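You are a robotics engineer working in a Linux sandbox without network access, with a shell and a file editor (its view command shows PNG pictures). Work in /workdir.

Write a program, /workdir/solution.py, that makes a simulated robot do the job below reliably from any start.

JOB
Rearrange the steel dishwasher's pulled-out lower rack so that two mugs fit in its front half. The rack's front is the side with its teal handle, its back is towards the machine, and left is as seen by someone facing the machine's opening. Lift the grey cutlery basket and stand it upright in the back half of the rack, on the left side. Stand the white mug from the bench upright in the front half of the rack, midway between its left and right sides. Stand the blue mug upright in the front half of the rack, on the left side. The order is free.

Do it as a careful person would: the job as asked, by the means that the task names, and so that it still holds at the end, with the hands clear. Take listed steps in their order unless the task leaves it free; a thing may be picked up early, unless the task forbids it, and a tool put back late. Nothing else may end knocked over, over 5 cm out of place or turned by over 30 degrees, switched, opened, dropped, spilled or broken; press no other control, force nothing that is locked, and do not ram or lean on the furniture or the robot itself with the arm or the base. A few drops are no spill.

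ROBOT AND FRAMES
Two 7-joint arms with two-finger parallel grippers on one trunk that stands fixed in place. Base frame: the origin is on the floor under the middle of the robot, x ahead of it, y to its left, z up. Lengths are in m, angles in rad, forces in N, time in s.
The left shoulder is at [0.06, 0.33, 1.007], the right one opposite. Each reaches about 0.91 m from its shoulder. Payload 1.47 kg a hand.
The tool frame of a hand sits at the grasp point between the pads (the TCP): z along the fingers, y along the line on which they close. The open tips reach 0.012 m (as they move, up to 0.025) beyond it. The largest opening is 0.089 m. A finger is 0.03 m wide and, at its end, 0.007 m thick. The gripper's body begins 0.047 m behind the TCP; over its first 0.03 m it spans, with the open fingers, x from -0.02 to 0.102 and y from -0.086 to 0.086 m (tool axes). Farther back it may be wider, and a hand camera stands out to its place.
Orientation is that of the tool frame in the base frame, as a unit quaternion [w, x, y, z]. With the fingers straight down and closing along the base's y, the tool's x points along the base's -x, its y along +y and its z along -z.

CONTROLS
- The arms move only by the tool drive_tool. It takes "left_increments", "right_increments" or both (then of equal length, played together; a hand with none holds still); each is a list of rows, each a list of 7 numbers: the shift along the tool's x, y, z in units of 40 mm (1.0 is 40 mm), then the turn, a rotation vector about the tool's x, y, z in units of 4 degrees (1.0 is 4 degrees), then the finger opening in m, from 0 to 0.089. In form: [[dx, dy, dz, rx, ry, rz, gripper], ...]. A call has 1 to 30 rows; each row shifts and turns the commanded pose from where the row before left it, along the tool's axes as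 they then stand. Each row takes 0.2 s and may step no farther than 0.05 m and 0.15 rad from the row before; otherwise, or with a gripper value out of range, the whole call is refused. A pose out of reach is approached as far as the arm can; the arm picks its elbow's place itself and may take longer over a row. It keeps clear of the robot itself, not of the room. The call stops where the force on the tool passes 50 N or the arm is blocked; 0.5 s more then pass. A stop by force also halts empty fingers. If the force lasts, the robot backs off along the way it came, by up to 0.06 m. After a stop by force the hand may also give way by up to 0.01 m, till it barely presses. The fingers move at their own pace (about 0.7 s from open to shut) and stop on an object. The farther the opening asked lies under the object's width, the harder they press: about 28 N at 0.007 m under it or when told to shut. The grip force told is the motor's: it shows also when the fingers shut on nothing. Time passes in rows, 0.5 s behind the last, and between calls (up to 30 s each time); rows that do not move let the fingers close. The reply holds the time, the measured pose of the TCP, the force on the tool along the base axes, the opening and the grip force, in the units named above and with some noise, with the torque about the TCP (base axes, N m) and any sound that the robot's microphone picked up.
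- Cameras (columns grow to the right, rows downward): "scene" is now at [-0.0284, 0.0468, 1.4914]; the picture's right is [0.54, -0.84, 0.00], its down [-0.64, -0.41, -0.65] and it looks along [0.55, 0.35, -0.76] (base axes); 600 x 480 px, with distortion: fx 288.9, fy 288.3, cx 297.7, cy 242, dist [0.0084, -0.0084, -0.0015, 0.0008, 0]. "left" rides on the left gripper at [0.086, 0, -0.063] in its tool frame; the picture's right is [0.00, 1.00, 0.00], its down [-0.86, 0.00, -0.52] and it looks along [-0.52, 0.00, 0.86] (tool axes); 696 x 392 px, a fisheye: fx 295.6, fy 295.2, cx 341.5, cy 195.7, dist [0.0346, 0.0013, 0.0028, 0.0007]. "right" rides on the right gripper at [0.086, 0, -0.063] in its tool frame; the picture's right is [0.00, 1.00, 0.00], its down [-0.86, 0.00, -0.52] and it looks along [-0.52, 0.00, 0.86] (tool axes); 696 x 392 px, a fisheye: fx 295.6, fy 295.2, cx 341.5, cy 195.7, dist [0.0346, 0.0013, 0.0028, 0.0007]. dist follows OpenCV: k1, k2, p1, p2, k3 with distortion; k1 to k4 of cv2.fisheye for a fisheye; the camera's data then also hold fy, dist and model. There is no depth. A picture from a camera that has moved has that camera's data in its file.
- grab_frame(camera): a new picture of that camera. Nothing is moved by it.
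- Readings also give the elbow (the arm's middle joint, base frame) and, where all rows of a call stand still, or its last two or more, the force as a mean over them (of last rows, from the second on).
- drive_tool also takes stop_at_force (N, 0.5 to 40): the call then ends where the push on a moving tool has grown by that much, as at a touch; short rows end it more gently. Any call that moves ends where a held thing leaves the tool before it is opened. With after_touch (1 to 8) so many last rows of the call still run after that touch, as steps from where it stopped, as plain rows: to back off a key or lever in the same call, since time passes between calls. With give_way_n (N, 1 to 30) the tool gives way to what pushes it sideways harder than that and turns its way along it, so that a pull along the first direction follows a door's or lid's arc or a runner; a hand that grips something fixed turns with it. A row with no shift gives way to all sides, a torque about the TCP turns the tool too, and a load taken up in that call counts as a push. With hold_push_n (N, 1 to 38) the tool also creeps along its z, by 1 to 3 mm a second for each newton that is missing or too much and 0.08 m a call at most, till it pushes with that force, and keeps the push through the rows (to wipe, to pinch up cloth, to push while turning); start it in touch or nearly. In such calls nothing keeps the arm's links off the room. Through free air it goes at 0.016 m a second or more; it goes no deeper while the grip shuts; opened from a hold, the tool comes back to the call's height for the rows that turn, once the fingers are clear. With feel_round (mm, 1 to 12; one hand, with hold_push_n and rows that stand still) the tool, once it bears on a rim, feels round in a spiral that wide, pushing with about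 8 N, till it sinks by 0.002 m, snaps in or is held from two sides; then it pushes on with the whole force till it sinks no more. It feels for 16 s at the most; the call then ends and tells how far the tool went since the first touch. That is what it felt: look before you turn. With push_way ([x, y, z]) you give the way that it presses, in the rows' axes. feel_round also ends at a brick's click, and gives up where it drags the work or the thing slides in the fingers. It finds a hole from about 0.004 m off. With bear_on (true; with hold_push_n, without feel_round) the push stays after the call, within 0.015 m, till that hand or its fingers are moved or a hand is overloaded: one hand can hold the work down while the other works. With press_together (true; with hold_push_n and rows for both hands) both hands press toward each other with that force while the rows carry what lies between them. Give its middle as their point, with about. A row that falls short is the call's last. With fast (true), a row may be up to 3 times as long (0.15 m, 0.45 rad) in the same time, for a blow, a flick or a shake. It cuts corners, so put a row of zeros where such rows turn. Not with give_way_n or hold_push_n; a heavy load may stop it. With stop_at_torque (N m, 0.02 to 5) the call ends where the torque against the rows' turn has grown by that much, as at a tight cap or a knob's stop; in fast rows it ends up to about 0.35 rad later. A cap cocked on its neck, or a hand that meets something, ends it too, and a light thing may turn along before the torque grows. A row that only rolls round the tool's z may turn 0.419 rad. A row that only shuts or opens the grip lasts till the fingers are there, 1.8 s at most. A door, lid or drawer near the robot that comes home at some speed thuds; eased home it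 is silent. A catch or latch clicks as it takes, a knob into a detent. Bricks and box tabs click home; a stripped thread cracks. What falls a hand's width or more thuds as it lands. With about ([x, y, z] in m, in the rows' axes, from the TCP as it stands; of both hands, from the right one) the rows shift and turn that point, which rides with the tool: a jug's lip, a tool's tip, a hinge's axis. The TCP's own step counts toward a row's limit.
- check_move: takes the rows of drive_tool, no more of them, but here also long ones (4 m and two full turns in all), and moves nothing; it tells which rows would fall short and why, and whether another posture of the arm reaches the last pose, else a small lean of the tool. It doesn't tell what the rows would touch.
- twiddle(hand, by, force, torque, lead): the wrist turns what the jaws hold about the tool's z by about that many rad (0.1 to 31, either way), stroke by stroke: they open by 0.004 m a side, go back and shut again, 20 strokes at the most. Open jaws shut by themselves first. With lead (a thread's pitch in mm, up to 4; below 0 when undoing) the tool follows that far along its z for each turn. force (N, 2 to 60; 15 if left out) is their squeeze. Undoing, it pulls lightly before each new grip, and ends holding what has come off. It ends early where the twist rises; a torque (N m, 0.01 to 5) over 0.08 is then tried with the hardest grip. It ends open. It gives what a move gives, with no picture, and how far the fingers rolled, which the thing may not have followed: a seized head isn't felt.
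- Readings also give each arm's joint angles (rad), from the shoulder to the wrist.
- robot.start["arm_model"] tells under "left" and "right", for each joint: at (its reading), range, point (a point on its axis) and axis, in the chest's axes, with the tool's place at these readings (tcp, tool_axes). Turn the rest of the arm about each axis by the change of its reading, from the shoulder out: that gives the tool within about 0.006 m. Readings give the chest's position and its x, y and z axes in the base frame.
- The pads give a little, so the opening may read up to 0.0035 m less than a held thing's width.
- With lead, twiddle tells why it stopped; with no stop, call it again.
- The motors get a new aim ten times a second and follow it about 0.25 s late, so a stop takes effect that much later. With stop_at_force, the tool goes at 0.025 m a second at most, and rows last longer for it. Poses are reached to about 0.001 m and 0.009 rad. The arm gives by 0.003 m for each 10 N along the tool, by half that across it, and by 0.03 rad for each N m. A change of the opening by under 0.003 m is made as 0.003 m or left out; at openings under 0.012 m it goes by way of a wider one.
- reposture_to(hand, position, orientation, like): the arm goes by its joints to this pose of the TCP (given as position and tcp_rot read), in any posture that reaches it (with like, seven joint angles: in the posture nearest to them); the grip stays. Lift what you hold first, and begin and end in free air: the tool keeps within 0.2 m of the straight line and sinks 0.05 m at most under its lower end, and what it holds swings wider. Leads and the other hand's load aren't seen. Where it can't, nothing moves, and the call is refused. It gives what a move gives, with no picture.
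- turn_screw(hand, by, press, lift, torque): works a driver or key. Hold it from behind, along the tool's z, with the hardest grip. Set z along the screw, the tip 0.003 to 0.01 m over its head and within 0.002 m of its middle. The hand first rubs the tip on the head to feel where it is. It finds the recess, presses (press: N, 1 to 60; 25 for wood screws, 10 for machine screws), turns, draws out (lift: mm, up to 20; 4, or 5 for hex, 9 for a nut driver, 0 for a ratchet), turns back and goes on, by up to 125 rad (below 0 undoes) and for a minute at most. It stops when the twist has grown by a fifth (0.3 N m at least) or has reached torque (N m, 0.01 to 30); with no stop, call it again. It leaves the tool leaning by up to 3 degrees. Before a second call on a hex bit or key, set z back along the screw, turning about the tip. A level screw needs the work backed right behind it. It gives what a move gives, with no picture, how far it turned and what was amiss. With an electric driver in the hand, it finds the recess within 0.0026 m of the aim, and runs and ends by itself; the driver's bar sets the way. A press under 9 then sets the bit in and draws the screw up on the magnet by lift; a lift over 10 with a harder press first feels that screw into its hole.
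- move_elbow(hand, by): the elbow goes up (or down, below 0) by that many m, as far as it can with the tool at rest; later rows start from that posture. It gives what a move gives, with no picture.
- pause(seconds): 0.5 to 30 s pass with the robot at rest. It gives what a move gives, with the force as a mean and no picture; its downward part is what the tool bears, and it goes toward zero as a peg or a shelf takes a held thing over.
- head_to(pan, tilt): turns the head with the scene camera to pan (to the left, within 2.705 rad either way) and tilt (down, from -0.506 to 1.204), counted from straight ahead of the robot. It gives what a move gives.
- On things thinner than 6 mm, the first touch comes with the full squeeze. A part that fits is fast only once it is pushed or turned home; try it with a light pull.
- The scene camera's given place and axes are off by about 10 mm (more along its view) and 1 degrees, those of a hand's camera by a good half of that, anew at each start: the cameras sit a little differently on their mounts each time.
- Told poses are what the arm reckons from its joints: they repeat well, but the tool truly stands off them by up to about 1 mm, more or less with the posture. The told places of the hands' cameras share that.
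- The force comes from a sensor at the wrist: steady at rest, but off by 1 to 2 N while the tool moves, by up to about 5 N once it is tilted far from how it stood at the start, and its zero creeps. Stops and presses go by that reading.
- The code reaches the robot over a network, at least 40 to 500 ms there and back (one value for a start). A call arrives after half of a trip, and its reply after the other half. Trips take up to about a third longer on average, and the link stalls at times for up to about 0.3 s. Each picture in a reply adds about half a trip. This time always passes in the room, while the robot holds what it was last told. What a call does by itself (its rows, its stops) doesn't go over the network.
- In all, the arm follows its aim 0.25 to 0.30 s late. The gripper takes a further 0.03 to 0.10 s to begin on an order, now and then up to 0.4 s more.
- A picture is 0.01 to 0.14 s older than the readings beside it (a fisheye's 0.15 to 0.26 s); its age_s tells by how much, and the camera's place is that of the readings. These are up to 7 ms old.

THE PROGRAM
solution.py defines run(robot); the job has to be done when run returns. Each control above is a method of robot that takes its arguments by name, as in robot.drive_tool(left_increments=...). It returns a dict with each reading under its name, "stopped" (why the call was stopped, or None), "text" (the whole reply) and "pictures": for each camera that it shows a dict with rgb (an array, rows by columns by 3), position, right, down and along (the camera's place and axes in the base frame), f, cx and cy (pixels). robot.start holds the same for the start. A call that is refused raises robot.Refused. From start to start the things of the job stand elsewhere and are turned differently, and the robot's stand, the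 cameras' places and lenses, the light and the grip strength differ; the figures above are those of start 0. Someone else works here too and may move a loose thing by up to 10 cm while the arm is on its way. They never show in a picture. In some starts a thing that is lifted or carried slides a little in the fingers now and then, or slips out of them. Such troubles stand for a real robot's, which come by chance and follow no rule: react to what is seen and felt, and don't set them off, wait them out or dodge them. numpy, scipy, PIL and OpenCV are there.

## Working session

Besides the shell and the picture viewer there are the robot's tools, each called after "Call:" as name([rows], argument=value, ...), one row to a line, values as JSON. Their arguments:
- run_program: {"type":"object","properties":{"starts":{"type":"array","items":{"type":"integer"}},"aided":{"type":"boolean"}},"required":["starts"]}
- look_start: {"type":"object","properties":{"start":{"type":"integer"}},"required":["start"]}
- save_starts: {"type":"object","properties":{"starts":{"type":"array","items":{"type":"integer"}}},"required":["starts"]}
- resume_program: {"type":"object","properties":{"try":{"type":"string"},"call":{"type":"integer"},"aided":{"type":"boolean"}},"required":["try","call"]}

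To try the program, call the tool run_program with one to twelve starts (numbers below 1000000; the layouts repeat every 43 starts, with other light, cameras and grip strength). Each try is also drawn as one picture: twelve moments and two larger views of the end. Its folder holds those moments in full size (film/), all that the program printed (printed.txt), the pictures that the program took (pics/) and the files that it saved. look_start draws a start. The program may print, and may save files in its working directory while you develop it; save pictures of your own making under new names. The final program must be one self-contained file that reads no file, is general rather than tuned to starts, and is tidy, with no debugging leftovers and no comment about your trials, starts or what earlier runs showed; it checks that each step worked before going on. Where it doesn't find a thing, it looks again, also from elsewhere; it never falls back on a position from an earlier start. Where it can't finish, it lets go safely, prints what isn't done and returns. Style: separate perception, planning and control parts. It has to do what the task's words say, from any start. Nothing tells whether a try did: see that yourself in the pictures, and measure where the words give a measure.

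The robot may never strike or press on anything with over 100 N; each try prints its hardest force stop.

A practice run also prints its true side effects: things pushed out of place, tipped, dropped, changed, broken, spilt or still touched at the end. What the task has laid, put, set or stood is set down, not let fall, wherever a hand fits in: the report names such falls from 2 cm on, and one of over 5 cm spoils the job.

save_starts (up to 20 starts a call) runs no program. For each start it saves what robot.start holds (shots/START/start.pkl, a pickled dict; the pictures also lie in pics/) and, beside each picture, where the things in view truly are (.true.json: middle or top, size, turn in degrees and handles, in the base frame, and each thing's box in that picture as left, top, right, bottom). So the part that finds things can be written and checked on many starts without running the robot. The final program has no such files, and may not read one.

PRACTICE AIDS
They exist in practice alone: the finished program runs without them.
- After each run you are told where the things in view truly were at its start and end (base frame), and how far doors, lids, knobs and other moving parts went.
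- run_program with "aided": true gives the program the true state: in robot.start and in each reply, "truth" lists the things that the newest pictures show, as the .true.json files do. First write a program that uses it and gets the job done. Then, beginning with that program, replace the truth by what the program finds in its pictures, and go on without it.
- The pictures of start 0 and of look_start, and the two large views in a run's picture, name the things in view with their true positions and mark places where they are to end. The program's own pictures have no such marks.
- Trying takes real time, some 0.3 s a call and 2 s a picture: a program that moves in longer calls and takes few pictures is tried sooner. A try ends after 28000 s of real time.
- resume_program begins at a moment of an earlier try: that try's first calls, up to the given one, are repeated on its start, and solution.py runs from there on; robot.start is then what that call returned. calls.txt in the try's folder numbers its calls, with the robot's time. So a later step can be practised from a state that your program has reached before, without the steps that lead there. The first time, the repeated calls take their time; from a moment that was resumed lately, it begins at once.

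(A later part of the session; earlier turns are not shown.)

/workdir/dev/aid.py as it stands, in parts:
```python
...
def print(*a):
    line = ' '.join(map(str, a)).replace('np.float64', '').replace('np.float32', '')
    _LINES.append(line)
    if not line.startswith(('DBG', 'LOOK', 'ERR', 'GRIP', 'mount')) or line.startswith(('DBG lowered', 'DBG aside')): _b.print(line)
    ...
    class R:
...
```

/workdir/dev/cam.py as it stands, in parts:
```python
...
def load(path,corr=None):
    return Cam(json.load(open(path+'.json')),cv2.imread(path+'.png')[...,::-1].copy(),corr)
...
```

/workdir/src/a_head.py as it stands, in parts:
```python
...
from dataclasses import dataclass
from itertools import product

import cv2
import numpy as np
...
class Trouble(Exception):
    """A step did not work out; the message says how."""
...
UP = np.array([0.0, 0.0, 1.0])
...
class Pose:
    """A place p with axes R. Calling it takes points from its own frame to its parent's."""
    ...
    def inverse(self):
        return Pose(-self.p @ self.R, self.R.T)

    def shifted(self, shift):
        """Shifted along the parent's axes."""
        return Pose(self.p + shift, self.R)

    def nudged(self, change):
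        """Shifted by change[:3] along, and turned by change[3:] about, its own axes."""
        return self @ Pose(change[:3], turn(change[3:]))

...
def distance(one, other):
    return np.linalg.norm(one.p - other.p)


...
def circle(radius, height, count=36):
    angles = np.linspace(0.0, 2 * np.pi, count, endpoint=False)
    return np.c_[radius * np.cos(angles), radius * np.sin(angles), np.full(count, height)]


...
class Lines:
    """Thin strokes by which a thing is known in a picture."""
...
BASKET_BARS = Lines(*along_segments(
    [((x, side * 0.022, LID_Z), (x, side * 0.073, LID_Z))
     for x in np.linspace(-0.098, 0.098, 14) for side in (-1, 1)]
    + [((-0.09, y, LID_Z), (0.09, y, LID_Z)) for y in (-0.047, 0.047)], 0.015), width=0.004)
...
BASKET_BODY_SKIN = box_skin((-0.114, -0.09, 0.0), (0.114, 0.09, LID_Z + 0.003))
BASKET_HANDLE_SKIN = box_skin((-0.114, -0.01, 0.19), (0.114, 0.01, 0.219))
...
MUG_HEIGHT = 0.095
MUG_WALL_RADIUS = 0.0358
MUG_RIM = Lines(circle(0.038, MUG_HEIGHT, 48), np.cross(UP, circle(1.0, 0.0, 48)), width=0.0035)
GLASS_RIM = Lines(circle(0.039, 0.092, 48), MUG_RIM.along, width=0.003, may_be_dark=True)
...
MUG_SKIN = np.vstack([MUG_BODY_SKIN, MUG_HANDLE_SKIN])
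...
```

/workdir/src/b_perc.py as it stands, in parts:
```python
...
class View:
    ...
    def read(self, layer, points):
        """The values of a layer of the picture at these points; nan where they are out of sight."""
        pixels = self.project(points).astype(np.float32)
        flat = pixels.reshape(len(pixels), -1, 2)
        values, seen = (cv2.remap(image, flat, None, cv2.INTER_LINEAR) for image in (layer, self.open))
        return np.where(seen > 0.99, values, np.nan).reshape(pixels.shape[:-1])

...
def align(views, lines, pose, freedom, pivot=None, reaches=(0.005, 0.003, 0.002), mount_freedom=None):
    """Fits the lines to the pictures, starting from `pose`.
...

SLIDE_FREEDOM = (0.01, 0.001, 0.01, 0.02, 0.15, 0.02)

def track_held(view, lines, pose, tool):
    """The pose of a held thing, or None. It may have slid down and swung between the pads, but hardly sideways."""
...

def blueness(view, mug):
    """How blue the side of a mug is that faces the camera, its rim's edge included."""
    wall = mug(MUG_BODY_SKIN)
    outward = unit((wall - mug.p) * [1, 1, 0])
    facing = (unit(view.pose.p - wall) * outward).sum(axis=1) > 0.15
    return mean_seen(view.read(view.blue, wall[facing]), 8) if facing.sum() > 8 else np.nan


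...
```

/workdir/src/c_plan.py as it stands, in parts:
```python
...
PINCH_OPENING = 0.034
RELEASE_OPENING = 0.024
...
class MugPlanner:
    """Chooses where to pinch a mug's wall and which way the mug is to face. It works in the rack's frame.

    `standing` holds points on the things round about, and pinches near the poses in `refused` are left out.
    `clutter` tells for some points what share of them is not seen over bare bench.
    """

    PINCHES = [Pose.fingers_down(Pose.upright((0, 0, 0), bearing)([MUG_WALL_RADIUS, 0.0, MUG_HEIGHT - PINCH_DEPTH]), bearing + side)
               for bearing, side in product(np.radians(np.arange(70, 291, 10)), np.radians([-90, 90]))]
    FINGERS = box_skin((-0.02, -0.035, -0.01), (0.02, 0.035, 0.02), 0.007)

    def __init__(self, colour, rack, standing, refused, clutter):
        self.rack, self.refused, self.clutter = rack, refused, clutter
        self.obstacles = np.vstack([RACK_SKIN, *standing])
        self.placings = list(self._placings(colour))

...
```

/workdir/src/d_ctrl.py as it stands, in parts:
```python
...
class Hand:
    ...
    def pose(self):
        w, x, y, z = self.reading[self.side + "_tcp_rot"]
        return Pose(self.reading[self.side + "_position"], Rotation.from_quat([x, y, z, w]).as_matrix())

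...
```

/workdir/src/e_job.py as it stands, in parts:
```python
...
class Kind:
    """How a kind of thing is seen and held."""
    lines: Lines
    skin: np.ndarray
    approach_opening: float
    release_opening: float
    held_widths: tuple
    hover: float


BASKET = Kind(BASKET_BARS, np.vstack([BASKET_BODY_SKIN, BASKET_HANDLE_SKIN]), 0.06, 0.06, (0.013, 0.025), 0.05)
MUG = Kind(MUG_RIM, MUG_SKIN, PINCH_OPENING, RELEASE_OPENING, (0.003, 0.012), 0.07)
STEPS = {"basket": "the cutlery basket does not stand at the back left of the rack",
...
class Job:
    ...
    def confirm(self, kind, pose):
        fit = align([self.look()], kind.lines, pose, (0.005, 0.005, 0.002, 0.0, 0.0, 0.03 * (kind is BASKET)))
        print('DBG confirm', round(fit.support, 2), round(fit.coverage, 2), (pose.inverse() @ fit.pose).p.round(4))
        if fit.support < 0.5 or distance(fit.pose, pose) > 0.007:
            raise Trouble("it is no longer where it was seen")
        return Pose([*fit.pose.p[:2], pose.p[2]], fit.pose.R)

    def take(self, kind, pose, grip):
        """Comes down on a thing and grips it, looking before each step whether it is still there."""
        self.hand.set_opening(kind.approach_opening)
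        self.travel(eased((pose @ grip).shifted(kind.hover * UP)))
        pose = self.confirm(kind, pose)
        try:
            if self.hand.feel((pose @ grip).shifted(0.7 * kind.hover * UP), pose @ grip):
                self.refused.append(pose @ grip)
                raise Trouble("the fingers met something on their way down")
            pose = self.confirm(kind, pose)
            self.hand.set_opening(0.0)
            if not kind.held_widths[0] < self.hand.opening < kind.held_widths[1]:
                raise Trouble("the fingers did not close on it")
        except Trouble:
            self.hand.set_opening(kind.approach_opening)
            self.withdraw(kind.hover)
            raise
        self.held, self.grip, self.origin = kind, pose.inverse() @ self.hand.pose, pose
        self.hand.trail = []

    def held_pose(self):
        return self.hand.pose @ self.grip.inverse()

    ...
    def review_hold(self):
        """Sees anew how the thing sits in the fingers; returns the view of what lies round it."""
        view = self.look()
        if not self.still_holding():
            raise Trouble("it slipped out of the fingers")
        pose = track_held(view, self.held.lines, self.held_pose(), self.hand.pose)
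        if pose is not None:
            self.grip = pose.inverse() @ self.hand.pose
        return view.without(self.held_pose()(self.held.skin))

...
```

```bash
cd /workdir && python3 - <<'E'
p='src/a_head.py'; s=open(p).read()
s=s.replace("MUG_WALL_RADIUS = 0.0358\n","MUG_PINCH_RADIUS = 0.0338    # flat pads that close on the curved wall always meet at this radius\n")
s=s.replace("MUG_RIM = Lines(circle(0.038, MUG_HEIGHT, 48)","MUG_RIM = Lines(circle(0.0375, MUG_HEIGHT + 0.0035, 48)")
open(p,'w').write(s)
p='src/c_plan.py'; s=open(p).read()
s=s.replace("MUG_WALL_RADIUS","MUG_PINCH_RADIUS"); open(p,'w').write(s)
p='src/b_perc.py'; s=open(p).read()
a=s.index('SLIDE_FREEDOM ='); b=s.index('def blueness')
s=s[:a]+'''def track_held(view, lines, pose, tool, freedom, swings):
    """The fit of a held thing, or None. It may have slid down or swung between the pads, but hardly sideways."""
    def likelihood(fit):
        sideways = (fit.pose.inverse()(tool.p) - pose.inverse()(tool.p))[:2]
        return fit.support - 25 * np.linalg.norm(sideways)

    guesses = [pose.shifted(-slide * UP) for slide in 0.008 * np.arange(5)]
    guesses += [tool.nudged([0, 0, 0, 0, swing, 0]) @ tool.inverse() @ pose.shifted(-0.004 * UP) for swing in swings]
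    fits = [align([view], lines, guess, freedom, pivot=tool, reaches=(0.006, 0.004, 0.002)) for guess in guesses]
    fit = max(fits, key=likelihood)
    print('DBG held', [round(f.support, 2) for f in [fit] + fits], round(fit.coverage, 2))
    return fit if fit.support > 0.55 and fit.coverage > 0.2 else None


def track_basket(view, basket, tool):
    fit = track_held(view, BASKET_BARS, basket, tool, (0.01, 0.001, 0.01, 0.02, 0.15, 0.02), swings=(-0.12, 0.12))
    return basket if fit is None else fit.pose


def track_mug(view, mug, tool):
    """The pinch holds a mug's wall true, so only a slide along the fingers is taken from the picture."""
    fit = track_held(view, MUG_RIM, mug, tool, (0.0, 0.002, 0.01, 0.0, 0.0, 0.0), swings=())
    return mug if fit is None else mug.shifted((fit.pose.p - mug.p) @ tool.R[:, 2] * tool.R[:, 2])


'''+s[b:]
open(p,'w').write(s)
p='src/e_job.py'; s=open(p).read()
s=s.replace('''    lines: Lines
    skin: np.ndarray
''','''    lines: Lines
    skin: np.ndarray
    track: Callable
''')
s=s.replace('''BASKET = Kind(BASKET_BARS, np.vstack([BASKET_BODY_SKIN, BASKET_HANDLE_SKIN]), 0.06, 0.06, (0.013, 0.025), 0.05)
MUG = Kind(MUG_RIM, MUG_SKIN, PINCH_OPENING, RELEASE_OPENING, (0.003, 0.012), 0.07)''','''BASKET = Kind(BASKET_BARS, np.vstack([BASKET_BODY_SKIN, BASKET_HANDLE_SKIN]), track_basket,
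              approach_opening=0.06, release_opening=0.06, held_widths=(0.013, 0.025), hover=0.05)
MUG = Kind(MUG_RIM, MUG_SKIN, track_mug,
           approach_opening=PINCH_OPENING, release_opening=RELEASE_OPENING, held_widths=(0.003, 0.012), hover=0.07)''')
s=s.replace('''        pose = track_held(view, self.held.lines, self.held_pose(), self.hand.pose)
        if pose is not None:
            self.grip = pose.inverse() @ self.hand.pose
''','''        self.grip = self.held.track(view, self.held_pose(), self.hand.pose).inverse() @ self.hand.pose
''')
s=s.replace('''        if fit.support < 0.5 or distance(fit.pose, pose) > 0.007:
            raise Trouble("it is no longer where it was seen")
        return Pose([*fit.pose.p[:2], pose.p[2]], fit.pose.R)
''','''        seen = Pose([*fit.pose.p[:2], pose.p[2]], fit.pose.R)
        if fit.support < 0.5 or distance(seen, pose) > 0.007:
            raise Trouble("it is no longer where it was seen")
        return seen
''')
s=s.replace('''        self.held, self.grip, self.origin = kind, pose.inverse() @ self.hand.pose, pose
''','''        self.held, self.origin = kind, pose
        self.grip = grip if kind is MUG else pose.inverse() @ self.hand.pose
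''')
open(p,'w').write(s)
p='src/a_head.py'; s=open(p).read()
s=s.replace("from itertools import product\n","from itertools import product\nfrom typing import Callable\n"); open(p,'w').write(s)
E
./mk.sh; grep -n "track_held\|SLIDE_FREEDOM" dev/fake.py dev/aid.py
```

```text
1329 solution.py
```

Call:
run_program(starts=[18,114,27,66,67,89,22,25], aided=true)

```text
start 18: the program ran to its end; ended at 328 s after 190 calls; force stops 0; side effects: none; picture: runs/027_start18/film.png
truly, at the start (base frame, m): cutlery basket middle [0.414, 0.754, 0.946], turned 75.0 degrees; lower rack back left spot top [0.173, 0.628, 0.837], turned 75.0 degrees; mug middle [0.422, 0.345, 0.757], turned -45.0 degrees; lower rack front middle spot top [0.406, 0.727, 0.837], turned 75.0 degrees; mug middle [0.421, 0.151, 0.757], turned -171.0 degrees; lower rack front left spot top [0.367, 0.577, 0.837], turned 75.0 degrees; left basket lid middle [0.401, 0.707, 0.965], turned to -0.0 degrees (shut 0.0, open 86.0); steel dishwasher lower rack middle [0.357, 0.74, 0.88], slid to 0.525 (shut 0.0, open 0.525); right basket lid middle [0.426, 0.801, 0.965], turned to -0.0 degrees (shut 0.0, open 86.0); used tumbler middle [0.565, 0.182, 0.756], turned 90.0 degrees
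truly, at the end (base frame, m): cutlery basket middle [0.17, 0.632, 0.946], turned 75.0 degrees; lower rack back left spot top [0.173, 0.628, 0.837], turned 75.0 degrees; mug middle [0.494, 0.684, 0.884], turned -105.0 degrees; lower rack front middle spot top [0.406, 0.727, 0.837], turned 75.0 degrees; mug middle [0.459, 0.569, 0.884], turned 94.0 degrees; lower rack front left spot top [0.367, 0.577, 0.837], turned 75.0 degrees; steel dishwasher cover release key middle [0.597, 0.585, 0.812], slid to -0.0 (shut 0.0, open 0.002); left basket lid middle [0.158, 0.585, 0.965], turned to -0.0 degrees (shut 0.0, open 86.0); steel dishwasher lower rack middle [0.357, 0.74, 0.88], slid to 0.525 (shut 0.0, open 0.525); steel dishwasher tablet cover middle [0.627, 0.697, 0.814], slid to 0.066 (shut 0.0, open 0.066); right basket lid middle [0.183, 0.679, 0.965], turned to -0.0 degrees (shut 0.0, open 86.0)
truly, parts that move: left basket lid turns from 0 (shut) to 86 (open) degrees: -0 at the start, -0 to -0 on the way, -0 at the end; steel dishwasher lower rack slides from 0 (shut) to 525 (open) mm: 525 at the start, 524.9 to 525 on the way, 525 at the end; right basket lid turns from 0 (shut) to 86 (open) degrees: -0 at the start, -0 to -0 on the way, -0 at the end; steel dishwasher cover release key slides from 0 (shut) to 2 (open) mm: -0 at the start, -0 to -0 on the way, -0 at the end; steel dishwasher tablet cover slides from 0 (shut) to 66 (open) mm: 66 at the start, 66 to 66 on the way, 66 at the end; steel dishwasher door turns from 0 (shut) to 90 (open) degrees: 90 at the start, 90 to 90 on the way, 90 at the end; steel dishwasher upper rack slides from 0 (shut) to 440 (open) mm: 0 at the start, 0 to 0 on the way, 0 at the end
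DBG lowered True [-0.002  -0.0004  0.0011] 0.6
DBG lowered True [-0.0002 -0.0001  0.0003] 0.1
DBG lowered True [0.0003 0.0013 0.0009] 0.4

start 114: the program ran to its end; ended at 259 s after 190 calls; force stops 0; side effects: none; picture: runs/027_start114/film.png
truly, at the start (base frame, m): cutlery basket middle [0.414, 0.754, 0.946], turned 75.0 degrees; lower rack back left spot top [0.173, 0.628, 0.837], turned 75.0 degrees; mug middle [0.437, 0.217, 0.757], turned -73.0 degrees; mug middle [0.48, 0.034, 0.757], turned 90.0 degrees; lower rack front left spot top [0.367, 0.577, 0.837], turned 75.0 degrees; left basket lid middle [0.401, 0.707, 0.965], turned to -0.0 degrees (shut 0.0, open 86.0); right basket lid middle [0.426, 0.801, 0.965], turned to -0.0 degrees (shut 0.0, open 86.0); steel dishwasher lower rack middle [0.357, 0.74, 0.88], slid to 0.525 (shut 0.0, open 0.525); steel dishwasher cover release key middle [0.597, 0.585, 0.812], slid to -0.0 (shut 0.0, open 0.002); steel dishwasher door middle [0.384, 0.733, 0.764], turned to 90.0 degrees (shut 0.0, open 90.0); used tumbler middle [0.565, 0.231, 0.756], turned 90.0 degrees; steel dishwasher tablet cover middle [0.627, 0.697, 0.814], slid to 0.066 (shut 0.0, open 0.066); dinner plate middle [0.512, -0.207, 0.735], turned 130.0 degrees
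truly, at the end (base frame, m): cutlery basket middle [0.171, 0.632, 0.946], turned 75.0 degrees; mug middle [0.51, 0.716, 0.884], turned 56.0 degrees; lower rack front middle spot top [0.406, 0.727, 0.837], turned 75.0 degrees; mug middle [0.456, 0.534, 0.884], turned -106.0 degrees; lower rack front left spot top [0.367, 0.577, 0.837], turned 75.0 degrees; steel dishwasher cover release key middle [0.597, 0.585, 0.812], slid to -0.0 (shut 0.0, open 0.002); left basket lid middle [0.158, 0.585, 0.965], turned to -0.0 degrees (shut 0.0, open 86.0); steel dishwasher lower rack middle [0.357, 0.74, 0.88], slid to 0.525 (shut 0.0, open 0.525); steel dishwasher tablet cover middle [0.627, 0.697, 0.814], slid to 0.066 (shut 0.0, open 0.066); right basket lid middle [0.184, 0.679, 0.965], turned to -0.0 degrees (shut 0.0, open 86.0)
truly, parts that move: left basket lid turns from 0 (shut) to 86 (open) degrees: -0 at the start, -0 to -0 on the way, -0 at the end; right basket lid turns from 0 (shut) to 86 (open) degrees: -0 at the start, -0 to -0 on the way, -0 at the end; steel dishwasher lower rack slides from 0 (shut) to 525 (open) mm: 525 at the start, 525 to 525 on the way, 525 at the end; steel dishwasher cover release key slides from 0 (shut) to 2 (open) mm: -0 at the start, -0 to -0 on the way, -0 at the end; steel dishwasher door turns from 0 (shut) to 90 (open) degrees: 90 at the start, 90 to 90 on the way, 90 at the end; steel dishwasher tablet cover slides from 0 (shut) to 66 (open) mm: 66 at the start, 66 to 66 on the way, 66 at the end; steel dishwasher upper rack slides from 0 (shut) to 440 (open) mm: 0 at the start, 0 to 0 on the way, 0 at the end; front cup shelf turns from 0 (shut) to 95 (open) degrees: -0 at the start, -0 to -0 on the way, -0 at the end
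DBG lowered True [-0.0023 -0.0007  0.0015] 0.2
DBG lowered True [-0.0004 -0.      0.0014] 0.1
DBG lowered True [-0.0006  0.0001  0.0016] 0.1

start 27: the program ran to its end; ended at 339 s after 224 calls; force stops 0; side effects: none; picture: runs/027_start27/film.png
truly, at the start (base frame, m): cutlery basket middle [0.414, 0.754, 0.946], turned 75.0 degrees; lower rack back left spot top [0.174, 0.628, 0.837], turned 75.0 degrees; mug middle [0.43, 0.218, 0.757], turned 167.0 degrees; lower rack front middle spot top [0.407, 0.727, 0.837], turned 75.0 degrees; mug middle [0.485, 0.072, 0.757], turned 157.0 degrees; lower rack front left spot top [0.367, 0.577, 0.837], turned 75.0 degrees; left basket lid middle [0.401, 0.707, 0.965], turned to -0.0 degrees (shut 0.0, open 86.0); right basket lid middle [0.426, 0.801, 0.965], turned to -0.0 degrees (shut 0.0, open 86.0); steel dishwasher lower rack middle [0.358, 0.74, 0.88], slid to 0.525 (shut 0.0, open 0.525); steel dishwasher upper rack middle [-0.155, 0.826, 1.185], slid to 0.0 (shut 0.0, open 0.44); steel dishwasher door middle [0.384, 0.733, 0.764], turned to 90.0 degrees (shut 0.0, open 90.0)
truly, at the end (base frame, m): cutlery basket middle [0.173, 0.631, 0.946], turned 75.0 degrees; mug middle [0.508, 0.717, 0.884], turned 68.0 degrees; lower rack front middle spot top [0.407, 0.727, 0.837], turned 75.0 degrees; mug middle [0.457, 0.531, 0.884], turned -102.0 degrees; lower rack front left spot top [0.367, 0.577, 0.837], turned 75.0 degrees; steel dishwasher cover release key middle [0.598, 0.585, 0.812], slid to -0.0 (shut 0.0, open 0.002); left basket lid middle [0.16, 0.584, 0.965], turned to -0.0 degrees (shut 0.0, open 86.0); steel dishwasher lower rack middle [0.358, 0.74, 0.88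], slid to 0.525 (shut 0.0, open 0.525); steel dishwasher tablet cover middle [0.628, 0.697, 0.814], slid to 0.066 (shut 0.0, open 0.066); right basket lid middle [0.185, 0.678, 0.965], turned to -0.0 degrees (shut 0.0, open 86.0)
truly, parts that move: left basket lid turns from 0 (shut) to 86 (open) degrees: -0 at the start, -0 to -0 on the way, -0 at the end; right basket lid turns from 0 (shut) to 86 (open) degrees: -0 at the start, -0 to -0 on the way, -0 at the end; steel dishwasher lower rack slides from 0 (shut) to 525 (open) mm: 525 at the start, 525 to 525 on the way, 525 at the end; steel dishwasher upper rack slides from 0 (shut) to 440 (open) mm: 0 at the start, 0 to 0 on the way, 0 at the end; steel dishwasher door turns from 0 (shut) to 90 (open) degrees: 90 at the start, 90 to 90 on the way, 90 at the end; steel dishwasher cover release key slides from 0 (shut) to 2 (open) mm: -0 at the start, -0 to -0 on the way, -0 at the end; steel dishwasher tablet cover slides from 0 (shut) to 66 (open) mm: 66 at the start, 66 to 66 on the way, 66 at the end
DBG lowered True [ 0.0004 -0.0009  0.0016] 0.4
white: it is no longer where it was seen
DBG lowered True [-0.      0.0012  0.0018] 0.4
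DBG lowered True [ 0.0001 -0.0006  0.0022] 0.3

start 66: the program ran to its end; ended at 365 s after 212 calls; force stops 0; side effects: none; picture: runs/027_start66/film.png
truly, at the start (base frame, m): cutlery basket middle [0.414, 0.754, 0.946], turned 75.0 degrees; lower rack back left spot top [0.174, 0.628, 0.837], turned 75.0 degrees; mug middle [0.424, 0.268, 0.757], turned -6.0 degrees; lower rack front middle spot top [0.407, 0.727, 0.837], turned 75.0 degrees; mug middle [0.457, 0.092, 0.757], turned 19.0 degrees; lower rack front left spot top [0.367, 0.577, 0.837], turned 75.0 degrees; left basket lid middle [0.401, 0.707, 0.965], turned to -0.0 degrees (shut 0.0, open 86.0); right basket lid middle [0.426, 0.801, 0.965], turned to -0.0 degrees (shut 0.0, open 86.0); steel dishwasher lower rack middle [0.358, 0.74, 0.88], slid to 0.525 (shut 0.0, open 0.525); steel dishwasher upper rack middle [-0.155, 0.826, 1.185], slid to 0.0 (shut 0.0, open 0.44); steel dishwasher door middle [0.384, 0.733, 0.764], turned to 90.0 degrees (shut 0.0, open 90.0)
truly, at the end (base frame, m): cutlery basket middle [0.171, 0.631, 0.946], turned 75.0 degrees; lower rack back left spot top [0.174, 0.628, 0.837], turned 75.0 degrees; mug middle [0.508, 0.718, 0.884], turned 68.0 degrees; lower rack front middle spot top [0.407, 0.727, 0.837], turned 75.0 degrees; mug middle [0.452, 0.538, 0.884], turned -123.0 degrees; lower rack front left spot top [0.367, 0.577, 0.837], turned 75.0 degrees; steel dishwasher cover release key middle [0.598, 0.585, 0.812], slid to -0.0 (shut 0.0, open 0.002); left basket lid middle [0.159, 0.584, 0.965], turned to -0.0 degrees (shut 0.0, open 86.0); steel dishwasher lower rack middle [0.358, 0.74, 0.88], slid to 0.525 (shut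 0.0, open 0.525); steel dishwasher tablet cover middle [0.628, 0.697, 0.814], slid to 0.066 (shut 0.0, open 0.066); right basket lid middle [0.184, 0.678, 0.965], turned to -0.0 degrees (shut 0.0, open 86.0)
truly, parts that move: left basket lid turns from 0 (shut) to 86 (open) degrees: -0 at the start, -0 to -0 on the way, -0 at the end; right basket lid turns from 0 (shut) to 86 (open) degrees: -0 at the start, -0 to -0 on the way, -0 at the end; steel dishwasher lower rack slides from 0 (shut) to 525 (open) mm: 525 at the start, 525 to 525 on the way, 525 at the end; steel dishwasher upper rack slides from 0 (shut) to 440 (open) mm: 0 at the start, 0 to 0 on the way, 0 at the end; steel dishwasher door turns from 0 (shut) to 90 (open) degrees: 90 at the start, 90 to 90 on the way, 90 at the end; steel dishwasher cover release key slides from 0 (shut) to 2 (open) mm: -0 at the start, -0 to -0 on the way, -0 at the end; steel dishwasher tablet cover slides from 0 (shut) to 66 (open) mm: 66 at the start, 66 to 66 on the way, 66 at the end
STOP 79.0 stopped (left hand): the held thing left the tool; the commanded pose is now the measured one [ 0.0974 -0.0688  0.2916] [-0.229, 0.049, -0.501, 1.518, -0.119, 1.66, 2.143]
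basket: stopped (left hand): the held thing left the tool; the commanded pose is now the measured one
DBG lowered True [-0.0006 -0.0004  0.0014] 0.1
DBG lowered True [ 0.0001  0.0009 -0.0001] 0.6
DBG lowered True [0.0009 0.001  0.0005] 0.4

start 67: the program ran to its end; ended at 294 s after 232 calls; force stops 0; side effects: none; picture: runs/027_start67/film.png
truly, at the start (base frame, m): cutlery basket middle [0.414, 0.854, 0.946], turned 75.0 degrees; lower rack back left spot top [0.174, 0.728, 0.837], turned 75.0 degrees; mug middle [0.456, 0.454, 0.757], turned -8.0 degrees; lower rack front middle spot top [0.407, 0.827, 0.837], turned 75.0 degrees; mug middle [0.49, 0.141, 0.757], turned -29.0 degrees; lower rack front left spot top [0.367, 0.677, 0.837], turned 75.0 degrees; left basket lid middle [0.401, 0.807, 0.965], turned to -0.0 degrees (shut 0.0, open 86.0); steel dishwasher lower rack middle [0.358, 0.84, 0.88], slid to 0.525 (shut 0.0, open 0.525); right basket lid middle [0.426, 0.901, 0.965], turned to -0.0 degrees (shut 0.0, open 86.0); steel dishwasher upper rack middle [-0.155, 0.926, 1.185], slid to 0.0 (shut 0.0, open 0.44); steel dishwasher door middle [0.384, 0.833, 0.764], turned to 90.0 degrees (shut 0.0, open 90.0); steel dishwasher salt cap middle [-0.067, 0.777, 0.778], turned 90.0 degrees
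truly, at the end (base frame, m): cutlery basket middle [0.172, 0.731, 0.946], turned 75.0 degrees; lower rack back left spot top [0.174, 0.728, 0.837], turned 75.0 degrees; mug middle [0.499, 0.821, 0.884], turned 97.0 degrees; lower rack front middle spot top [0.407, 0.827, 0.837], turned 75.0 degrees; mug middle [0.454, 0.637, 0.884], turned -116.0 degrees; lower rack front left spot top [0.367, 0.677, 0.837], turned 75.0 degrees; steel dishwasher cover release key middle [0.598, 0.685, 0.812], slid to -0.0 (shut 0.0, open 0.002); used tumbler middle [0.565, 0.277, 0.756], turned 90.0 degrees
truly, parts that move: left basket lid turns from 0 (shut) to 86 (open) degrees: -0 at the start, -0 to -0 on the way, -0 at the end; steel dishwasher lower rack slides from 0 (shut) to 525 (open) mm: 525 at the start, 525 to 525 on the way, 525 at the end; right basket lid turns from 0 (shut) to 86 (open) degrees: -0 at the start, -0 to -0 on the way, -0 at the end; steel dishwasher upper rack slides from 0 (shut) to 440 (open) mm: 0 at the start, 0 to 0 on the way, 0 at the end; steel dishwasher door turns from 0 (shut) to 90 (open) degrees: 90 at the start, 90 to 90 on the way, 90 at the end; steel dishwasher cover release key slides from 0 (shut) to 2 (open) mm: -0 at the start, -0 to -0 on the way, -0 at the end; steel dishwasher tablet cover slides from 0 (shut) to 66 (open) mm: 66 at the start, 66 to 66 on the way, 66 at the end; front cup shelf turns from 0 (shut) to 95 (open) degrees: -0 at the start, -0 to -0 on the way, -0 at the end
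DBG lowered True [ 0.0015 -0.0002  0.0013] 0.2
DBG aside [0. 0. 0.] -119.99999999999999 -0.07039939272069068
white: it is no longer where it was seen
DBG lowered True [ 0.0007  0.0013 -0.    ] 0.5
DBG lowered True [-0.0003  0.0003  0.001 ] 0.3

start 89: the program ran to its end; ended at 285 s after 228 calls; force stops 0; side effects: none; picture: runs/027_start89/film.png
truly, at the start (base frame, m): cutlery basket middle [0.414, 0.804, 0.946], turned 75.0 degrees; lower rack back left spot top [0.173, 0.678, 0.837], turned 75.0 degrees; mug middle [0.437, 0.304, 0.757], turned -119.0 degrees; lower rack front middle spot top [0.406, 0.777, 0.837], turned 75.0 degrees; mug middle [0.48, 0.094, 0.757], turned 90.0 degrees; lower rack front left spot top [0.367, 0.627, 0.837], turned 75.0 degrees; left basket lid middle [0.401, 0.757, 0.965], turned to -0.0 degrees (shut 0.0, open 86.0); steel dishwasher lower rack middle [0.357, 0.79, 0.88], slid to 0.525 (shut 0.0, open 0.525); right basket lid middle [0.426, 0.851, 0.965], turned to -0.0 degrees (shut 0.0, open 86.0); steel dishwasher upper rack middle [-0.155, 0.876, 1.185], slid to 0.0 (shut 0.0, open 0.44)
truly, at the end (base frame, m): cutlery basket middle [0.173, 0.682, 0.946], turned 75.0 degrees; mug middle [0.498, 0.774, 0.884], turned 96.0 degrees; lower rack front middle spot top [0.406, 0.777, 0.837], turned 75.0 degrees; mug middle [0.455, 0.587, 0.884], turned -111.0 degrees; lower rack front left spot top [0.367, 0.627, 0.837], turned 75.0 degrees; steel dishwasher cover release key middle [0.597, 0.635, 0.812], slid to -0.0 (shut 0.0, open 0.002); used tumbler middle [0.565, 0.291, 0.756], turned 90.0 degrees; left basket lid middle [0.161, 0.635, 0.965], turned to -0.0 degrees (shut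 0.0, open 86.0)
truly, parts that move: left basket lid turns from 0 (shut) to 86 (open) degrees: -0 at the start, -0 to -0 on the way, -0 at the end; steel dishwasher lower rack slides from 0 (shut) to 525 (open) mm: 525 at the start, 525 to 525 on the way, 525 at the end; right basket lid turns from 0 (shut) to 86 (open) degrees: -0 at the start, -0 to -0 on the way, -0 at the end; steel dishwasher upper rack slides from 0 (shut) to 440 (open) mm: 0 at the start, 0 to 0 on the way, 0 at the end; steel dishwasher cover release key slides from 0 (shut) to 2 (open) mm: -0 at the start, -0 to -0 on the way, -0 at the end; steel dishwasher tablet cover slides from 0 (shut) to 66 (open) mm: 66 at the start, 66 to 66 on the way, 66 at the end; steel dishwasher door turns from 0 (shut) to 90 (open) degrees: 90 at the start, 90 to 90 on the way, 90 at the end
DBG lowered True [0.0008 0.0012 0.0007] 0.1
white: it is no longer where it was seen
DBG lowered True [-0.0007  0.0012 -0.0018] 0.3
DBG lowered True [-0.0005  0.0006 -0.0008] 0.4

start 22: the program ran to its end; ended at 255 s after 169 calls; force stops 0; side effects: none; picture: runs/027_start22/film.png
truly, at the start (base frame, m): cutlery basket middle [0.464, 0.804, 0.946], turned 75.0 degrees; lower rack back left spot top [0.223, 0.678, 0.837], turned 75.0 degrees; mug middle [0.466, 0.328, 0.757], turned 94.0 degrees; lower rack front middle spot top [0.456, 0.777, 0.837], turned 75.0 degrees; mug middle [0.541, 0.188, 0.757], turned -79.0 degrees; lower rack front left spot top [0.417, 0.627, 0.837], turned 75.0 degrees; left basket lid middle [0.451, 0.757, 0.965], turned to -0.0 degrees (shut 0.0, open 86.0); right basket lid middle [0.476, 0.851, 0.965], turned to -0.0 degrees (shut 0.0, open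 86.0); steel dishwasher lower rack middle [0.407, 0.79, 0.88], slid to 0.525 (shut 0.0, open 0.525); steel dishwasher upper rack middle [-0.105, 0.876, 1.185], slid to 0.0 (shut 0.0, open 0.44); steel dishwasher door middle [0.434, 0.783, 0.764], turned to 90.0 degrees (shut 0.0, open 90.0); steel dishwasher salt cap middle [-0.017, 0.727, 0.778], turned 90.0 degrees
truly, at the end (base frame, m): cutlery basket middle [0.22, 0.683, 0.946], turned 75.0 degrees; mug middle [0.549, 0.767, 0.884], turned 94.0 degrees; lower rack front middle spot top [0.456, 0.777, 0.837], turned 75.0 degrees; mug middle [0.504, 0.581, 0.884], turned -112.0 degrees; lower rack front left spot top [0.417, 0.627, 0.837], turned 75.0 degrees; steel dishwasher cover release key middle [0.647, 0.635, 0.812], slid to -0.0 (shut 0.0, open 0.002); left basket lid middle [0.208, 0.636, 0.965], turned to -0.0 degrees (shut 0.0, open 86.0); used tumbler middle [0.615, 0.31, 0.756], turned 90.0 degrees; right basket lid middle [0.232, 0.73, 0.965], turned to -0.0 degrees (shut 0.0, open 86.0); steel dishwasher lower rack middle [0.407, 0.79, 0.88], slid to 0.525 (shut 0.0, open 0.525)
truly, parts that move: left basket lid turns from 0 (shut) to 86 (open) degrees: -0 at the start, -0 to -0 on the way, -0 at the end; right basket lid turns from 0 (shut) to 86 (open) degrees: -0 at the start, -0 to -0 on the way, -0 at the end; steel dishwasher lower rack slides from 0 (shut) to 525 (open) mm: 525 at the start, 524.9 to 525 on the way, 525 at the end; steel dishwasher upper rack slides from 0 (shut) to 440 (open) mm: 0 at the start, 0 to 0 on the way, 0 at the end; steel dishwasher door turns from 0 (shut) to 90 (open) degrees: 90 at the start, 90 to 90 on the way, 90 at the end; steel dishwasher cover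 release key slides from 0 (shut) to 2 (open) mm: -0 at the start, -0 to -0 on the way, -0 at the end; steel dishwasher tablet cover slides from 0 (shut) to 66 (open) mm: 66 at the start, 66 to 66 on the way, 66 at the end
DBG lowered True [-0.0022 -0.001   0.0002] 0.7
DBG lowered True [-0.0002  0.      0.0016] 0.3
DBG lowered True [ 0.0004 -0.001   0.0011] 0.3

start 25: the program ran to its end; ended at 299 s after 214 calls; force stops 0; side effects: none; picture: runs/027_start25/film.png
truly, at the start (base frame, m): cutlery basket middle [0.414, 0.754, 0.946], turned 75.0 degrees; lower rack back left spot top [0.174, 0.628, 0.837], turned 75.0 degrees; mug middle [0.43, 0.244, 0.757], turned -136.0 degrees; lower rack front middle spot top [0.407, 0.727, 0.837], turned 75.0 degrees; mug middle [0.509, 0.079, 0.757], turned 0.0 degrees; lower rack front left spot top [0.367, 0.577, 0.837], turned 75.0 degrees; left basket lid middle [0.401, 0.707, 0.965], turned to -0.0 degrees (shut 0.0, open 86.0); right basket lid middle [0.426, 0.801, 0.965], turned to -0.0 degrees (shut 0.0, open 86.0); steel dishwasher lower rack middle [0.358, 0.74, 0.88], slid to 0.525 (shut 0.0, open 0.525); steel dishwasher upper rack middle [-0.155, 0.826, 1.185], slid to 0.0 (shut 0.0, open 0.44); dinner plate middle [0.512, -0.169, 0.735], turned 130.0 degrees; dinner plate middle [0.511, -0.17, 0.729], turned 110.0 degrees; steel dishwasher door middle [0.384, 0.733, 0.764], turned to 90.0 degrees (shut 0.0, open 90.0); dinner plate middle [0.51, -0.171, 0.722], turned 90.0 degrees; spoon middle [0.713, 0.029, 0.719], turned -178.0 degrees; spoon middle [0.707, 0.089, 0.719], turned 177.0 degrees
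truly, at the end (base frame, m): cutlery basket middle [0.172, 0.633, 0.946], turned 75.0 degrees; mug middle [0.497, 0.719, 0.884], turned 103.0 degrees; lower rack front middle spot top [0.407, 0.727, 0.837], turned 75.0 degrees; mug middle [0.455, 0.536, 0.884], turned -114.0 degrees; lower rack front left spot top [0.367, 0.577, 0.837], turned 75.0 degrees; steel dishwasher cover release key middle [0.598, 0.585, 0.812], slid to -0.0 (shut 0.0, open 0.002); left basket lid middle [0.16, 0.586, 0.965], turned to -0.0 degrees (shut 0.0, open 86.0); steel dishwasher lower rack middle [0.358, 0.74, 0.88], slid to 0.525 (shut 0.0, open 0.525); steel dishwasher tablet cover middle [0.628, 0.697, 0.814], slid to 0.066 (shut 0.0, open 0.066); right basket lid middle [0.185, 0.68, 0.965], turned to -0.0 degrees (shut 0.0, open 86.0)
truly, parts that move: left basket lid turns from 0 (shut) to 86 (open) degrees: -0 at the start, -0 to -0 on the way, -0 at the end; right basket lid turns from 0 (shut) to 86 (open) degrees: -0 at the start, -0 to -0 on the way, -0 at the end; steel dishwasher lower rack slides from 0 (shut) to 525 (open) mm: 525 at the start, 525 to 525 on the way, 525 at the end; steel dishwasher upper rack slides from 0 (shut) to 440 (open) mm: 0 at the start, 0 to 0 on the way, 0 at the end; steel dishwasher door turns from 0 (shut) to 90 (open) degrees: 90 at the start, 90 to 90 on the way, 90 at the end; steel dishwasher cover release key slides from 0 (shut) to 2 (open) mm: -0 at the start, -0 to -0 on the way, -0 at the end; steel dishwasher tablet cover slides from 0 (shut) to 66 (open) mm: 66 at the start, 66 to 66 on the way, 66 at the end
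DBG lowered True [-0.001   0.0015  0.0008] 0.2
white: it is no longer where it was seen
DBG lowered True [0.0007 0.0005 0.0007] 0.1
DBG lowered True [0.0004 0.001  0.0009] 0.2
```

```bash
cd /workdir && sed -n '/locate_basket/,/check_basket/p' runs/027_start66/all.txt | cut -c1-150 | head -70; sed -n '38,62p' runs/027_start66/calls.txt | cut -c1-220
```

```text
LOOK 5 locate_basket<g<move_basket 61.1 q [-0.208, 0.443, -0.653, 0.988, -0.052, 1.955, 2.032] w 0.0888
DBG basket [(0.85), (0.44), (0.29), (0.14)] 0.98 0.69 1.0 0.69
ERR locate basket [ 2.7 -1.  -2.3] yaw -89.8 tilt 0.5 0
LOOK 6 confirm<g<take 65.1 q [-0.302, 0.435, -0.723, 1.23, 0.131, 1.635, 1.906] w 0.06
DBG confirm 0.97 0.86 [ 0.0009 -0.0008  0.0019]
ERR confirm basket [ 3.4 -2.  -2.3] yaw -89.8 tilt 0.5 0
LOOK 7 confirm<g<take 69.1 q [-0.248, 0.398, -0.723, 1.428, 0.103, 1.463, 1.927] w 0.06
DBG confirm 0.79 0.71 [ 0.0001 -0.0001  0.0025]
ERR confirm basket [ 3.5 -2.1 -2.3] yaw -89.8 tilt 0.5 0
LOOK 8 review_hold<g<carry 74.4 q [-0.058, 0.099, -0.709, 1.485, -0.08, 1.656, 2.107] w 0.0184
DBG held [(0.92), (0.92), (0.92), (0.48), (0.41), (0.43), (0.92), (0.83)] 0.65
ERR held basket [ 1.3 -0.4  1.8] yaw -89.9 tilt 0.7 0
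GRIP [-0.0014  0.      0.1998] 171.2
STOP 79.0 stopped (left hand): the held thing left the tool; the commanded pose is now the measured one [ 0.0974 -0.0688  0.2916] [-0.229, 0.049, -0.5
basket: stopped (left hand): the held thing left the tool; the commanded pose is now the measured one
LOOK 9 check_basket<check<attempt 89.5 q [-0.637, -0.068, 0.124, 1.672, -0.433, 1.953, 2.288] w 0.06
LOOK 10 locate_basket<g<move_basket 103.0 q [-0.164, 0.469, -0.75, 0.974, -0.002, 1.965, 2.002] w 0.06
DBG basket [(0.95), (0.31), (0.09), (0.01)] 0.98 0.88 0.94 0.81
ERR locate basket [ 2.  -2.9 -1.6] yaw -90.0 tilt 0.4 0
LOOK 11 confirm<g<take 111.4 q [-0.445, 0.044, -0.283, 1.642, -0.126, 1.56, 2.159] w 0.06
DBG confirm 0.97 0.86 [0.0008 0.0005 0.0013]
ERR confirm basket [ 2.9 -2.6 -1.6] yaw -90.0 tilt 0.4 0
LOOK 12 confirm<g<take 115.4 q [-0.442, 0.035, -0.286, 1.794, -0.131, 1.41, 2.18] w 0.06
DBG confirm 0.84 0.7 [ 0.0002 -0.      0.0019]
ERR confirm basket [ 3.  -2.7 -1.6] yaw -90.0 tilt 0.4 0
LOOK 13 review_hold<g<carry 120.9 q [-0.379, -0.171, -0.206, 1.752, -0.152, 1.669, 2.295] w 0.0184
DBG held [(0.92), (0.92), (0.92), (0.43), (0.43), (0.27), (0.92), (0.84)] 0.64
ERR held basket [ 1.4 -0.5  1.1] yaw -89.8 tilt 0.5 0
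GRIP [-0.0004 -0.0004  0.1979] 171.2
LOOK 14 review_hold<g<carry 127.0 q [-1.553, -0.276, 0.719, 1.763, 0.047, 1.656, 2.023] w 0.0184
DBG held [(0.92), (0.92), (0.92), (0.41), (0.41), (0.35), (0.37), (0.83)] 0.64
ERR held basket [ 2.9 -0.7  2.6] yaw -89.9 tilt 0.2 1
GRIP [-0.0004 -0.0006  0.1978] 171.2
LOOK 15 review_hold<g<lower 131.2 q [-2.018, -0.653, 0.606, 2.051, 0.204, 1.623, 1.381] w 0.0184
DBG held [(0.91), (0.91), (0.91), (0.48), (0.41), (0.43), (0.38), (0.82)] 0.64
ERR held basket [ 2.7 -0.7  1.8] yaw -90.0 tilt 0.1 1
GRIP [-0.0005 -0.0004  0.1979] 171.2
DBG track 0.56 0.57 0.39 [-0.0009  0.      0.    ]
LOOK 16 review_hold<g<lower 137.3 q [-1.976, -0.703, 0.651, 2.323, 0.253, 1.396, 1.391] w 0.0184
DBG held [(0.91), (0.91), (0.91), (0.48), (0.42), (0.28), (0.9), (0.83)] 0.65
ERR held basket [ 1.9 -0.4  1.4] yaw -89.9 tilt 0.1 0
GRIP [-0.0002 -0.0006  0.1979] 171.3
DBG track 0.69 0.69 0.41 [-0.  0.  0.]
DBG lowered True [-0.0006 -0.0004  0.0014] 0.1
LOOK 17 check_basket<check<attempt 154.5 q [-0.871, -0.075, 0.339, 1.676, -0.419, 1.944, 2.267] w 0.06
38 69.7 s grab_frame
39 71.5 s drive_tool
40 74.4 s drive_tool
41 74.9 s grab_frame
42 77.0 s reposture_to
43 79.0 s reposture_to
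44 80.7 s drive_tool
45 82.7 s drive_tool
46 84.5 s reposture_to
47 86.2 s reposture_to
48 88.0 s reposture_to
49 89.5 s reposture_to
50 90.0 s grab_frame
51 91.8 s reposture_to
52 93.3 s reposture_to
53 95.2 s reposture_to
54 97.0 s reposture_to
55 98.6 s reposture_to
56 100.1 s reposture_to
57 101.6 s reposture_to
58 103.0 s reposture_to
59 103.6 s grab_frame
60 105.2 s drive_tool
61 106.8 s reposture_to
62 108.2 s reposture_to
```

View /workdir/runs/027_start66/film.png

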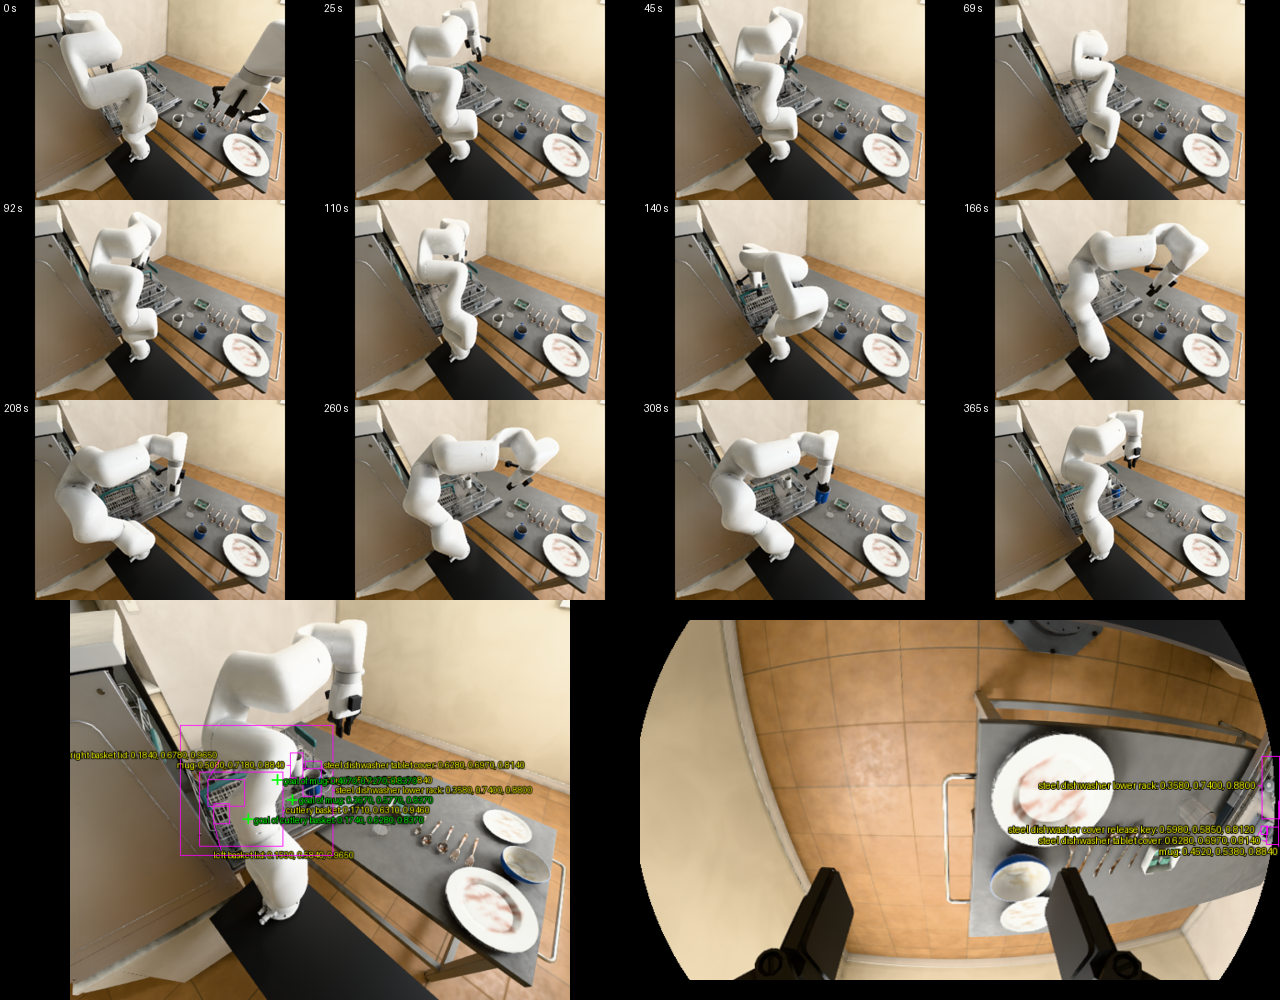

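```bash
cd /workdir && ls runs/027_start66; python3 dev/marg.py 027 | cut -c1-330; cat > dev/moved.py <<'E'
import sys,glob,pickle,numpy as np
for d in sorted(sum((glob.glob('runs/'+a+'*') for a in sys.argv[1:]),[])):
    L=pickle.load(open(d+'/log.pkl','rb')); T=open(d+'/all.txt').read().split('\n')
    for k,l in enumerate(T):
        if 'no longer' in l or 'met something' in l:
            i=int([m for m in T[:k] if m.startswith('LOOK')][-1].split()[1]); j=max(n for n in range(i) if not L[n]['tag'].startswith('confirm'))
            if not L[i]['truth']: continue
            g=lambda e:[(t['name'],np.array(t['centre'])) for t in e['truth'] if t['name'] in('mug','cutlery basket')]
            print(d[5:],l[:40],i,L[i-1]['tag'][:7],[round(1000*min([np.linalg.norm(c-b) for m,b in g(L[j]) if m==n] or [9])) for n,c in g(L[i])])
E
python3 dev/moved.py 026 027
```

```text
all.txt
calls.txt
film
film.png
log.pkl
pics
printed.txt
solution.py
027_start114 | spot [(0.27, 0.26)] | survey [0.57, 0.44] | rackerr [0.0, -0.6] | bask gap 0.50 sup 0.98 | conf [0.86, 0.91] | held 0.83 | rim 0.66/1.00 | hand [0.31, 0.32] | inspect mug [1.7 2.1 0. ] | held mug [1.7 1.7 3. ] | held basket [0.9 1.3 2.7] | gripjump 4.4 tilt 180
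027_start18 | spot [(0.22, 0.22)] | survey [0.51, 0.31] | rackerr [0.4, -2.1] | bask gap 0.34 sup 0.97 | conf [0.86, 0.9] | held 0.36 | rim 0.46/0.54 | hand [0.1, 0.15] | inspect mug [1.8 2.9 0. ] | held mug [0.8 0.9 3.3] | held basket [3.1 0.8 2.6] | gripjump 1.3 tilt 180
027_start22 | spot [(0.28, 0.27)] | survey [0.51, 0.37] | rackerr [0.6, -0.9] | bask gap 0.37 sup 0.98 | conf [0.83, 0.85] | held 0.76 | rim 0.64/0.92 | hand [0.18, 0.26] | inspect mug [1.5 2.6 0. ] | held mug [0.8 1.7 3.6] | held basket [2.6 1.1 1.8] | gripjump 3.8 tilt 180
027_start25 | spot [(0.34, 0.33)] | survey [0.59, 0.45] | rackerr [1.4, -1.0] | bask gap 0.46 sup 0.99 | conf [0.18, 0.9] | held 0.86 | rim 0.60/0.96 | hand [0.14, 0.23] | inspect mug [2.2 3.2 0. ] | held mug [1.2 1.1 3. ] | held basket [3.  0.7 1. ] | gripjump 1.1 tilt 180
027_start27 | spot [(0.4, 0.39)] | survey [0.59, 0.59] | rackerr [0.6, -3.0] | bask gap 0.48 sup 0.98 | conf [0.26, 0.68] | held 0.85 | rim 0.67/0.67 | hand [0.1, 0.37] | inspect mug [2.1 4.2 0. ] | held mug [0.8 0.7 3.7] | held basket [2.2 2.  2.8] | gripjump 8.7 tilt 180
027_start66 | spot [(0.29, 0.29)] | survey [0.59, 0.59] | rackerr [0.4, -2.3] | bask gap 0.08 sup 0.29 | conf [0.79, 0.84] | held 0.89 | rim 0.62/0.94 | hand [0.26, 0.29] | inspect mug [1.5 3.7 0. ] | held mug [1.1 1.3 2.6] | held basket [2.9 0.7 2.6] | gripjump 4.4 tilt 180
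027_start67 | spot [(0.16, 0.16)] | survey [0.48, 0.38] | rackerr [-1.2, -0.9] | bask gap 0.36 sup 0.98 | conf [0.18, 0.79] | held 0.84 | rim 0.65/0.84 | hand [0.35, 0.35] | inspect mug [2.  1.8 0. ] | held mug [1.6 1.  3. ] | held basket [1.4 2.  2.2] | gripjump 1.3 tilt 180
027_start89 | spot [(0.28, 0.28)] | survey [0.45, 0.34] | rackerr [-1.1, -0.2] | bask gap 0.40 sup 0.91 | conf [0.28, 0.83] | held 0.82 | rim 0.65/0.81 | hand [0.37, 0.39] | inspect mug [1.8 2.8 0. ] | held mug [1.  0.9 1.5] | held basket [1.8 0.9 1.1] | gripjump 3.0 tilt 180
026_start18 white: it is no longer where it was seen 17 move_mu [0, 69, 0]
026_start18 white: it is no longer where it was seen 24 confirm [0, 0, 0]
026_start18 white: it is no longer where it was seen 31 confirm [0, 0, 0]
026_start88 blue: it is no longer where it was seen 27 move_mu [0, 0, 69]
027_start25 white: it is no longer where it was seen 16 move_mu [0, 62, 0]
027_start27 white: it is no longer where it was seen 16 move_mu [0, 85, 0]
027_start67 white: it is no longer where it was seen 16 move_mu [0, 53, 0]
027_start89 white: it is no longer where it was seen 16 move_mu [0, 62, 0]
```

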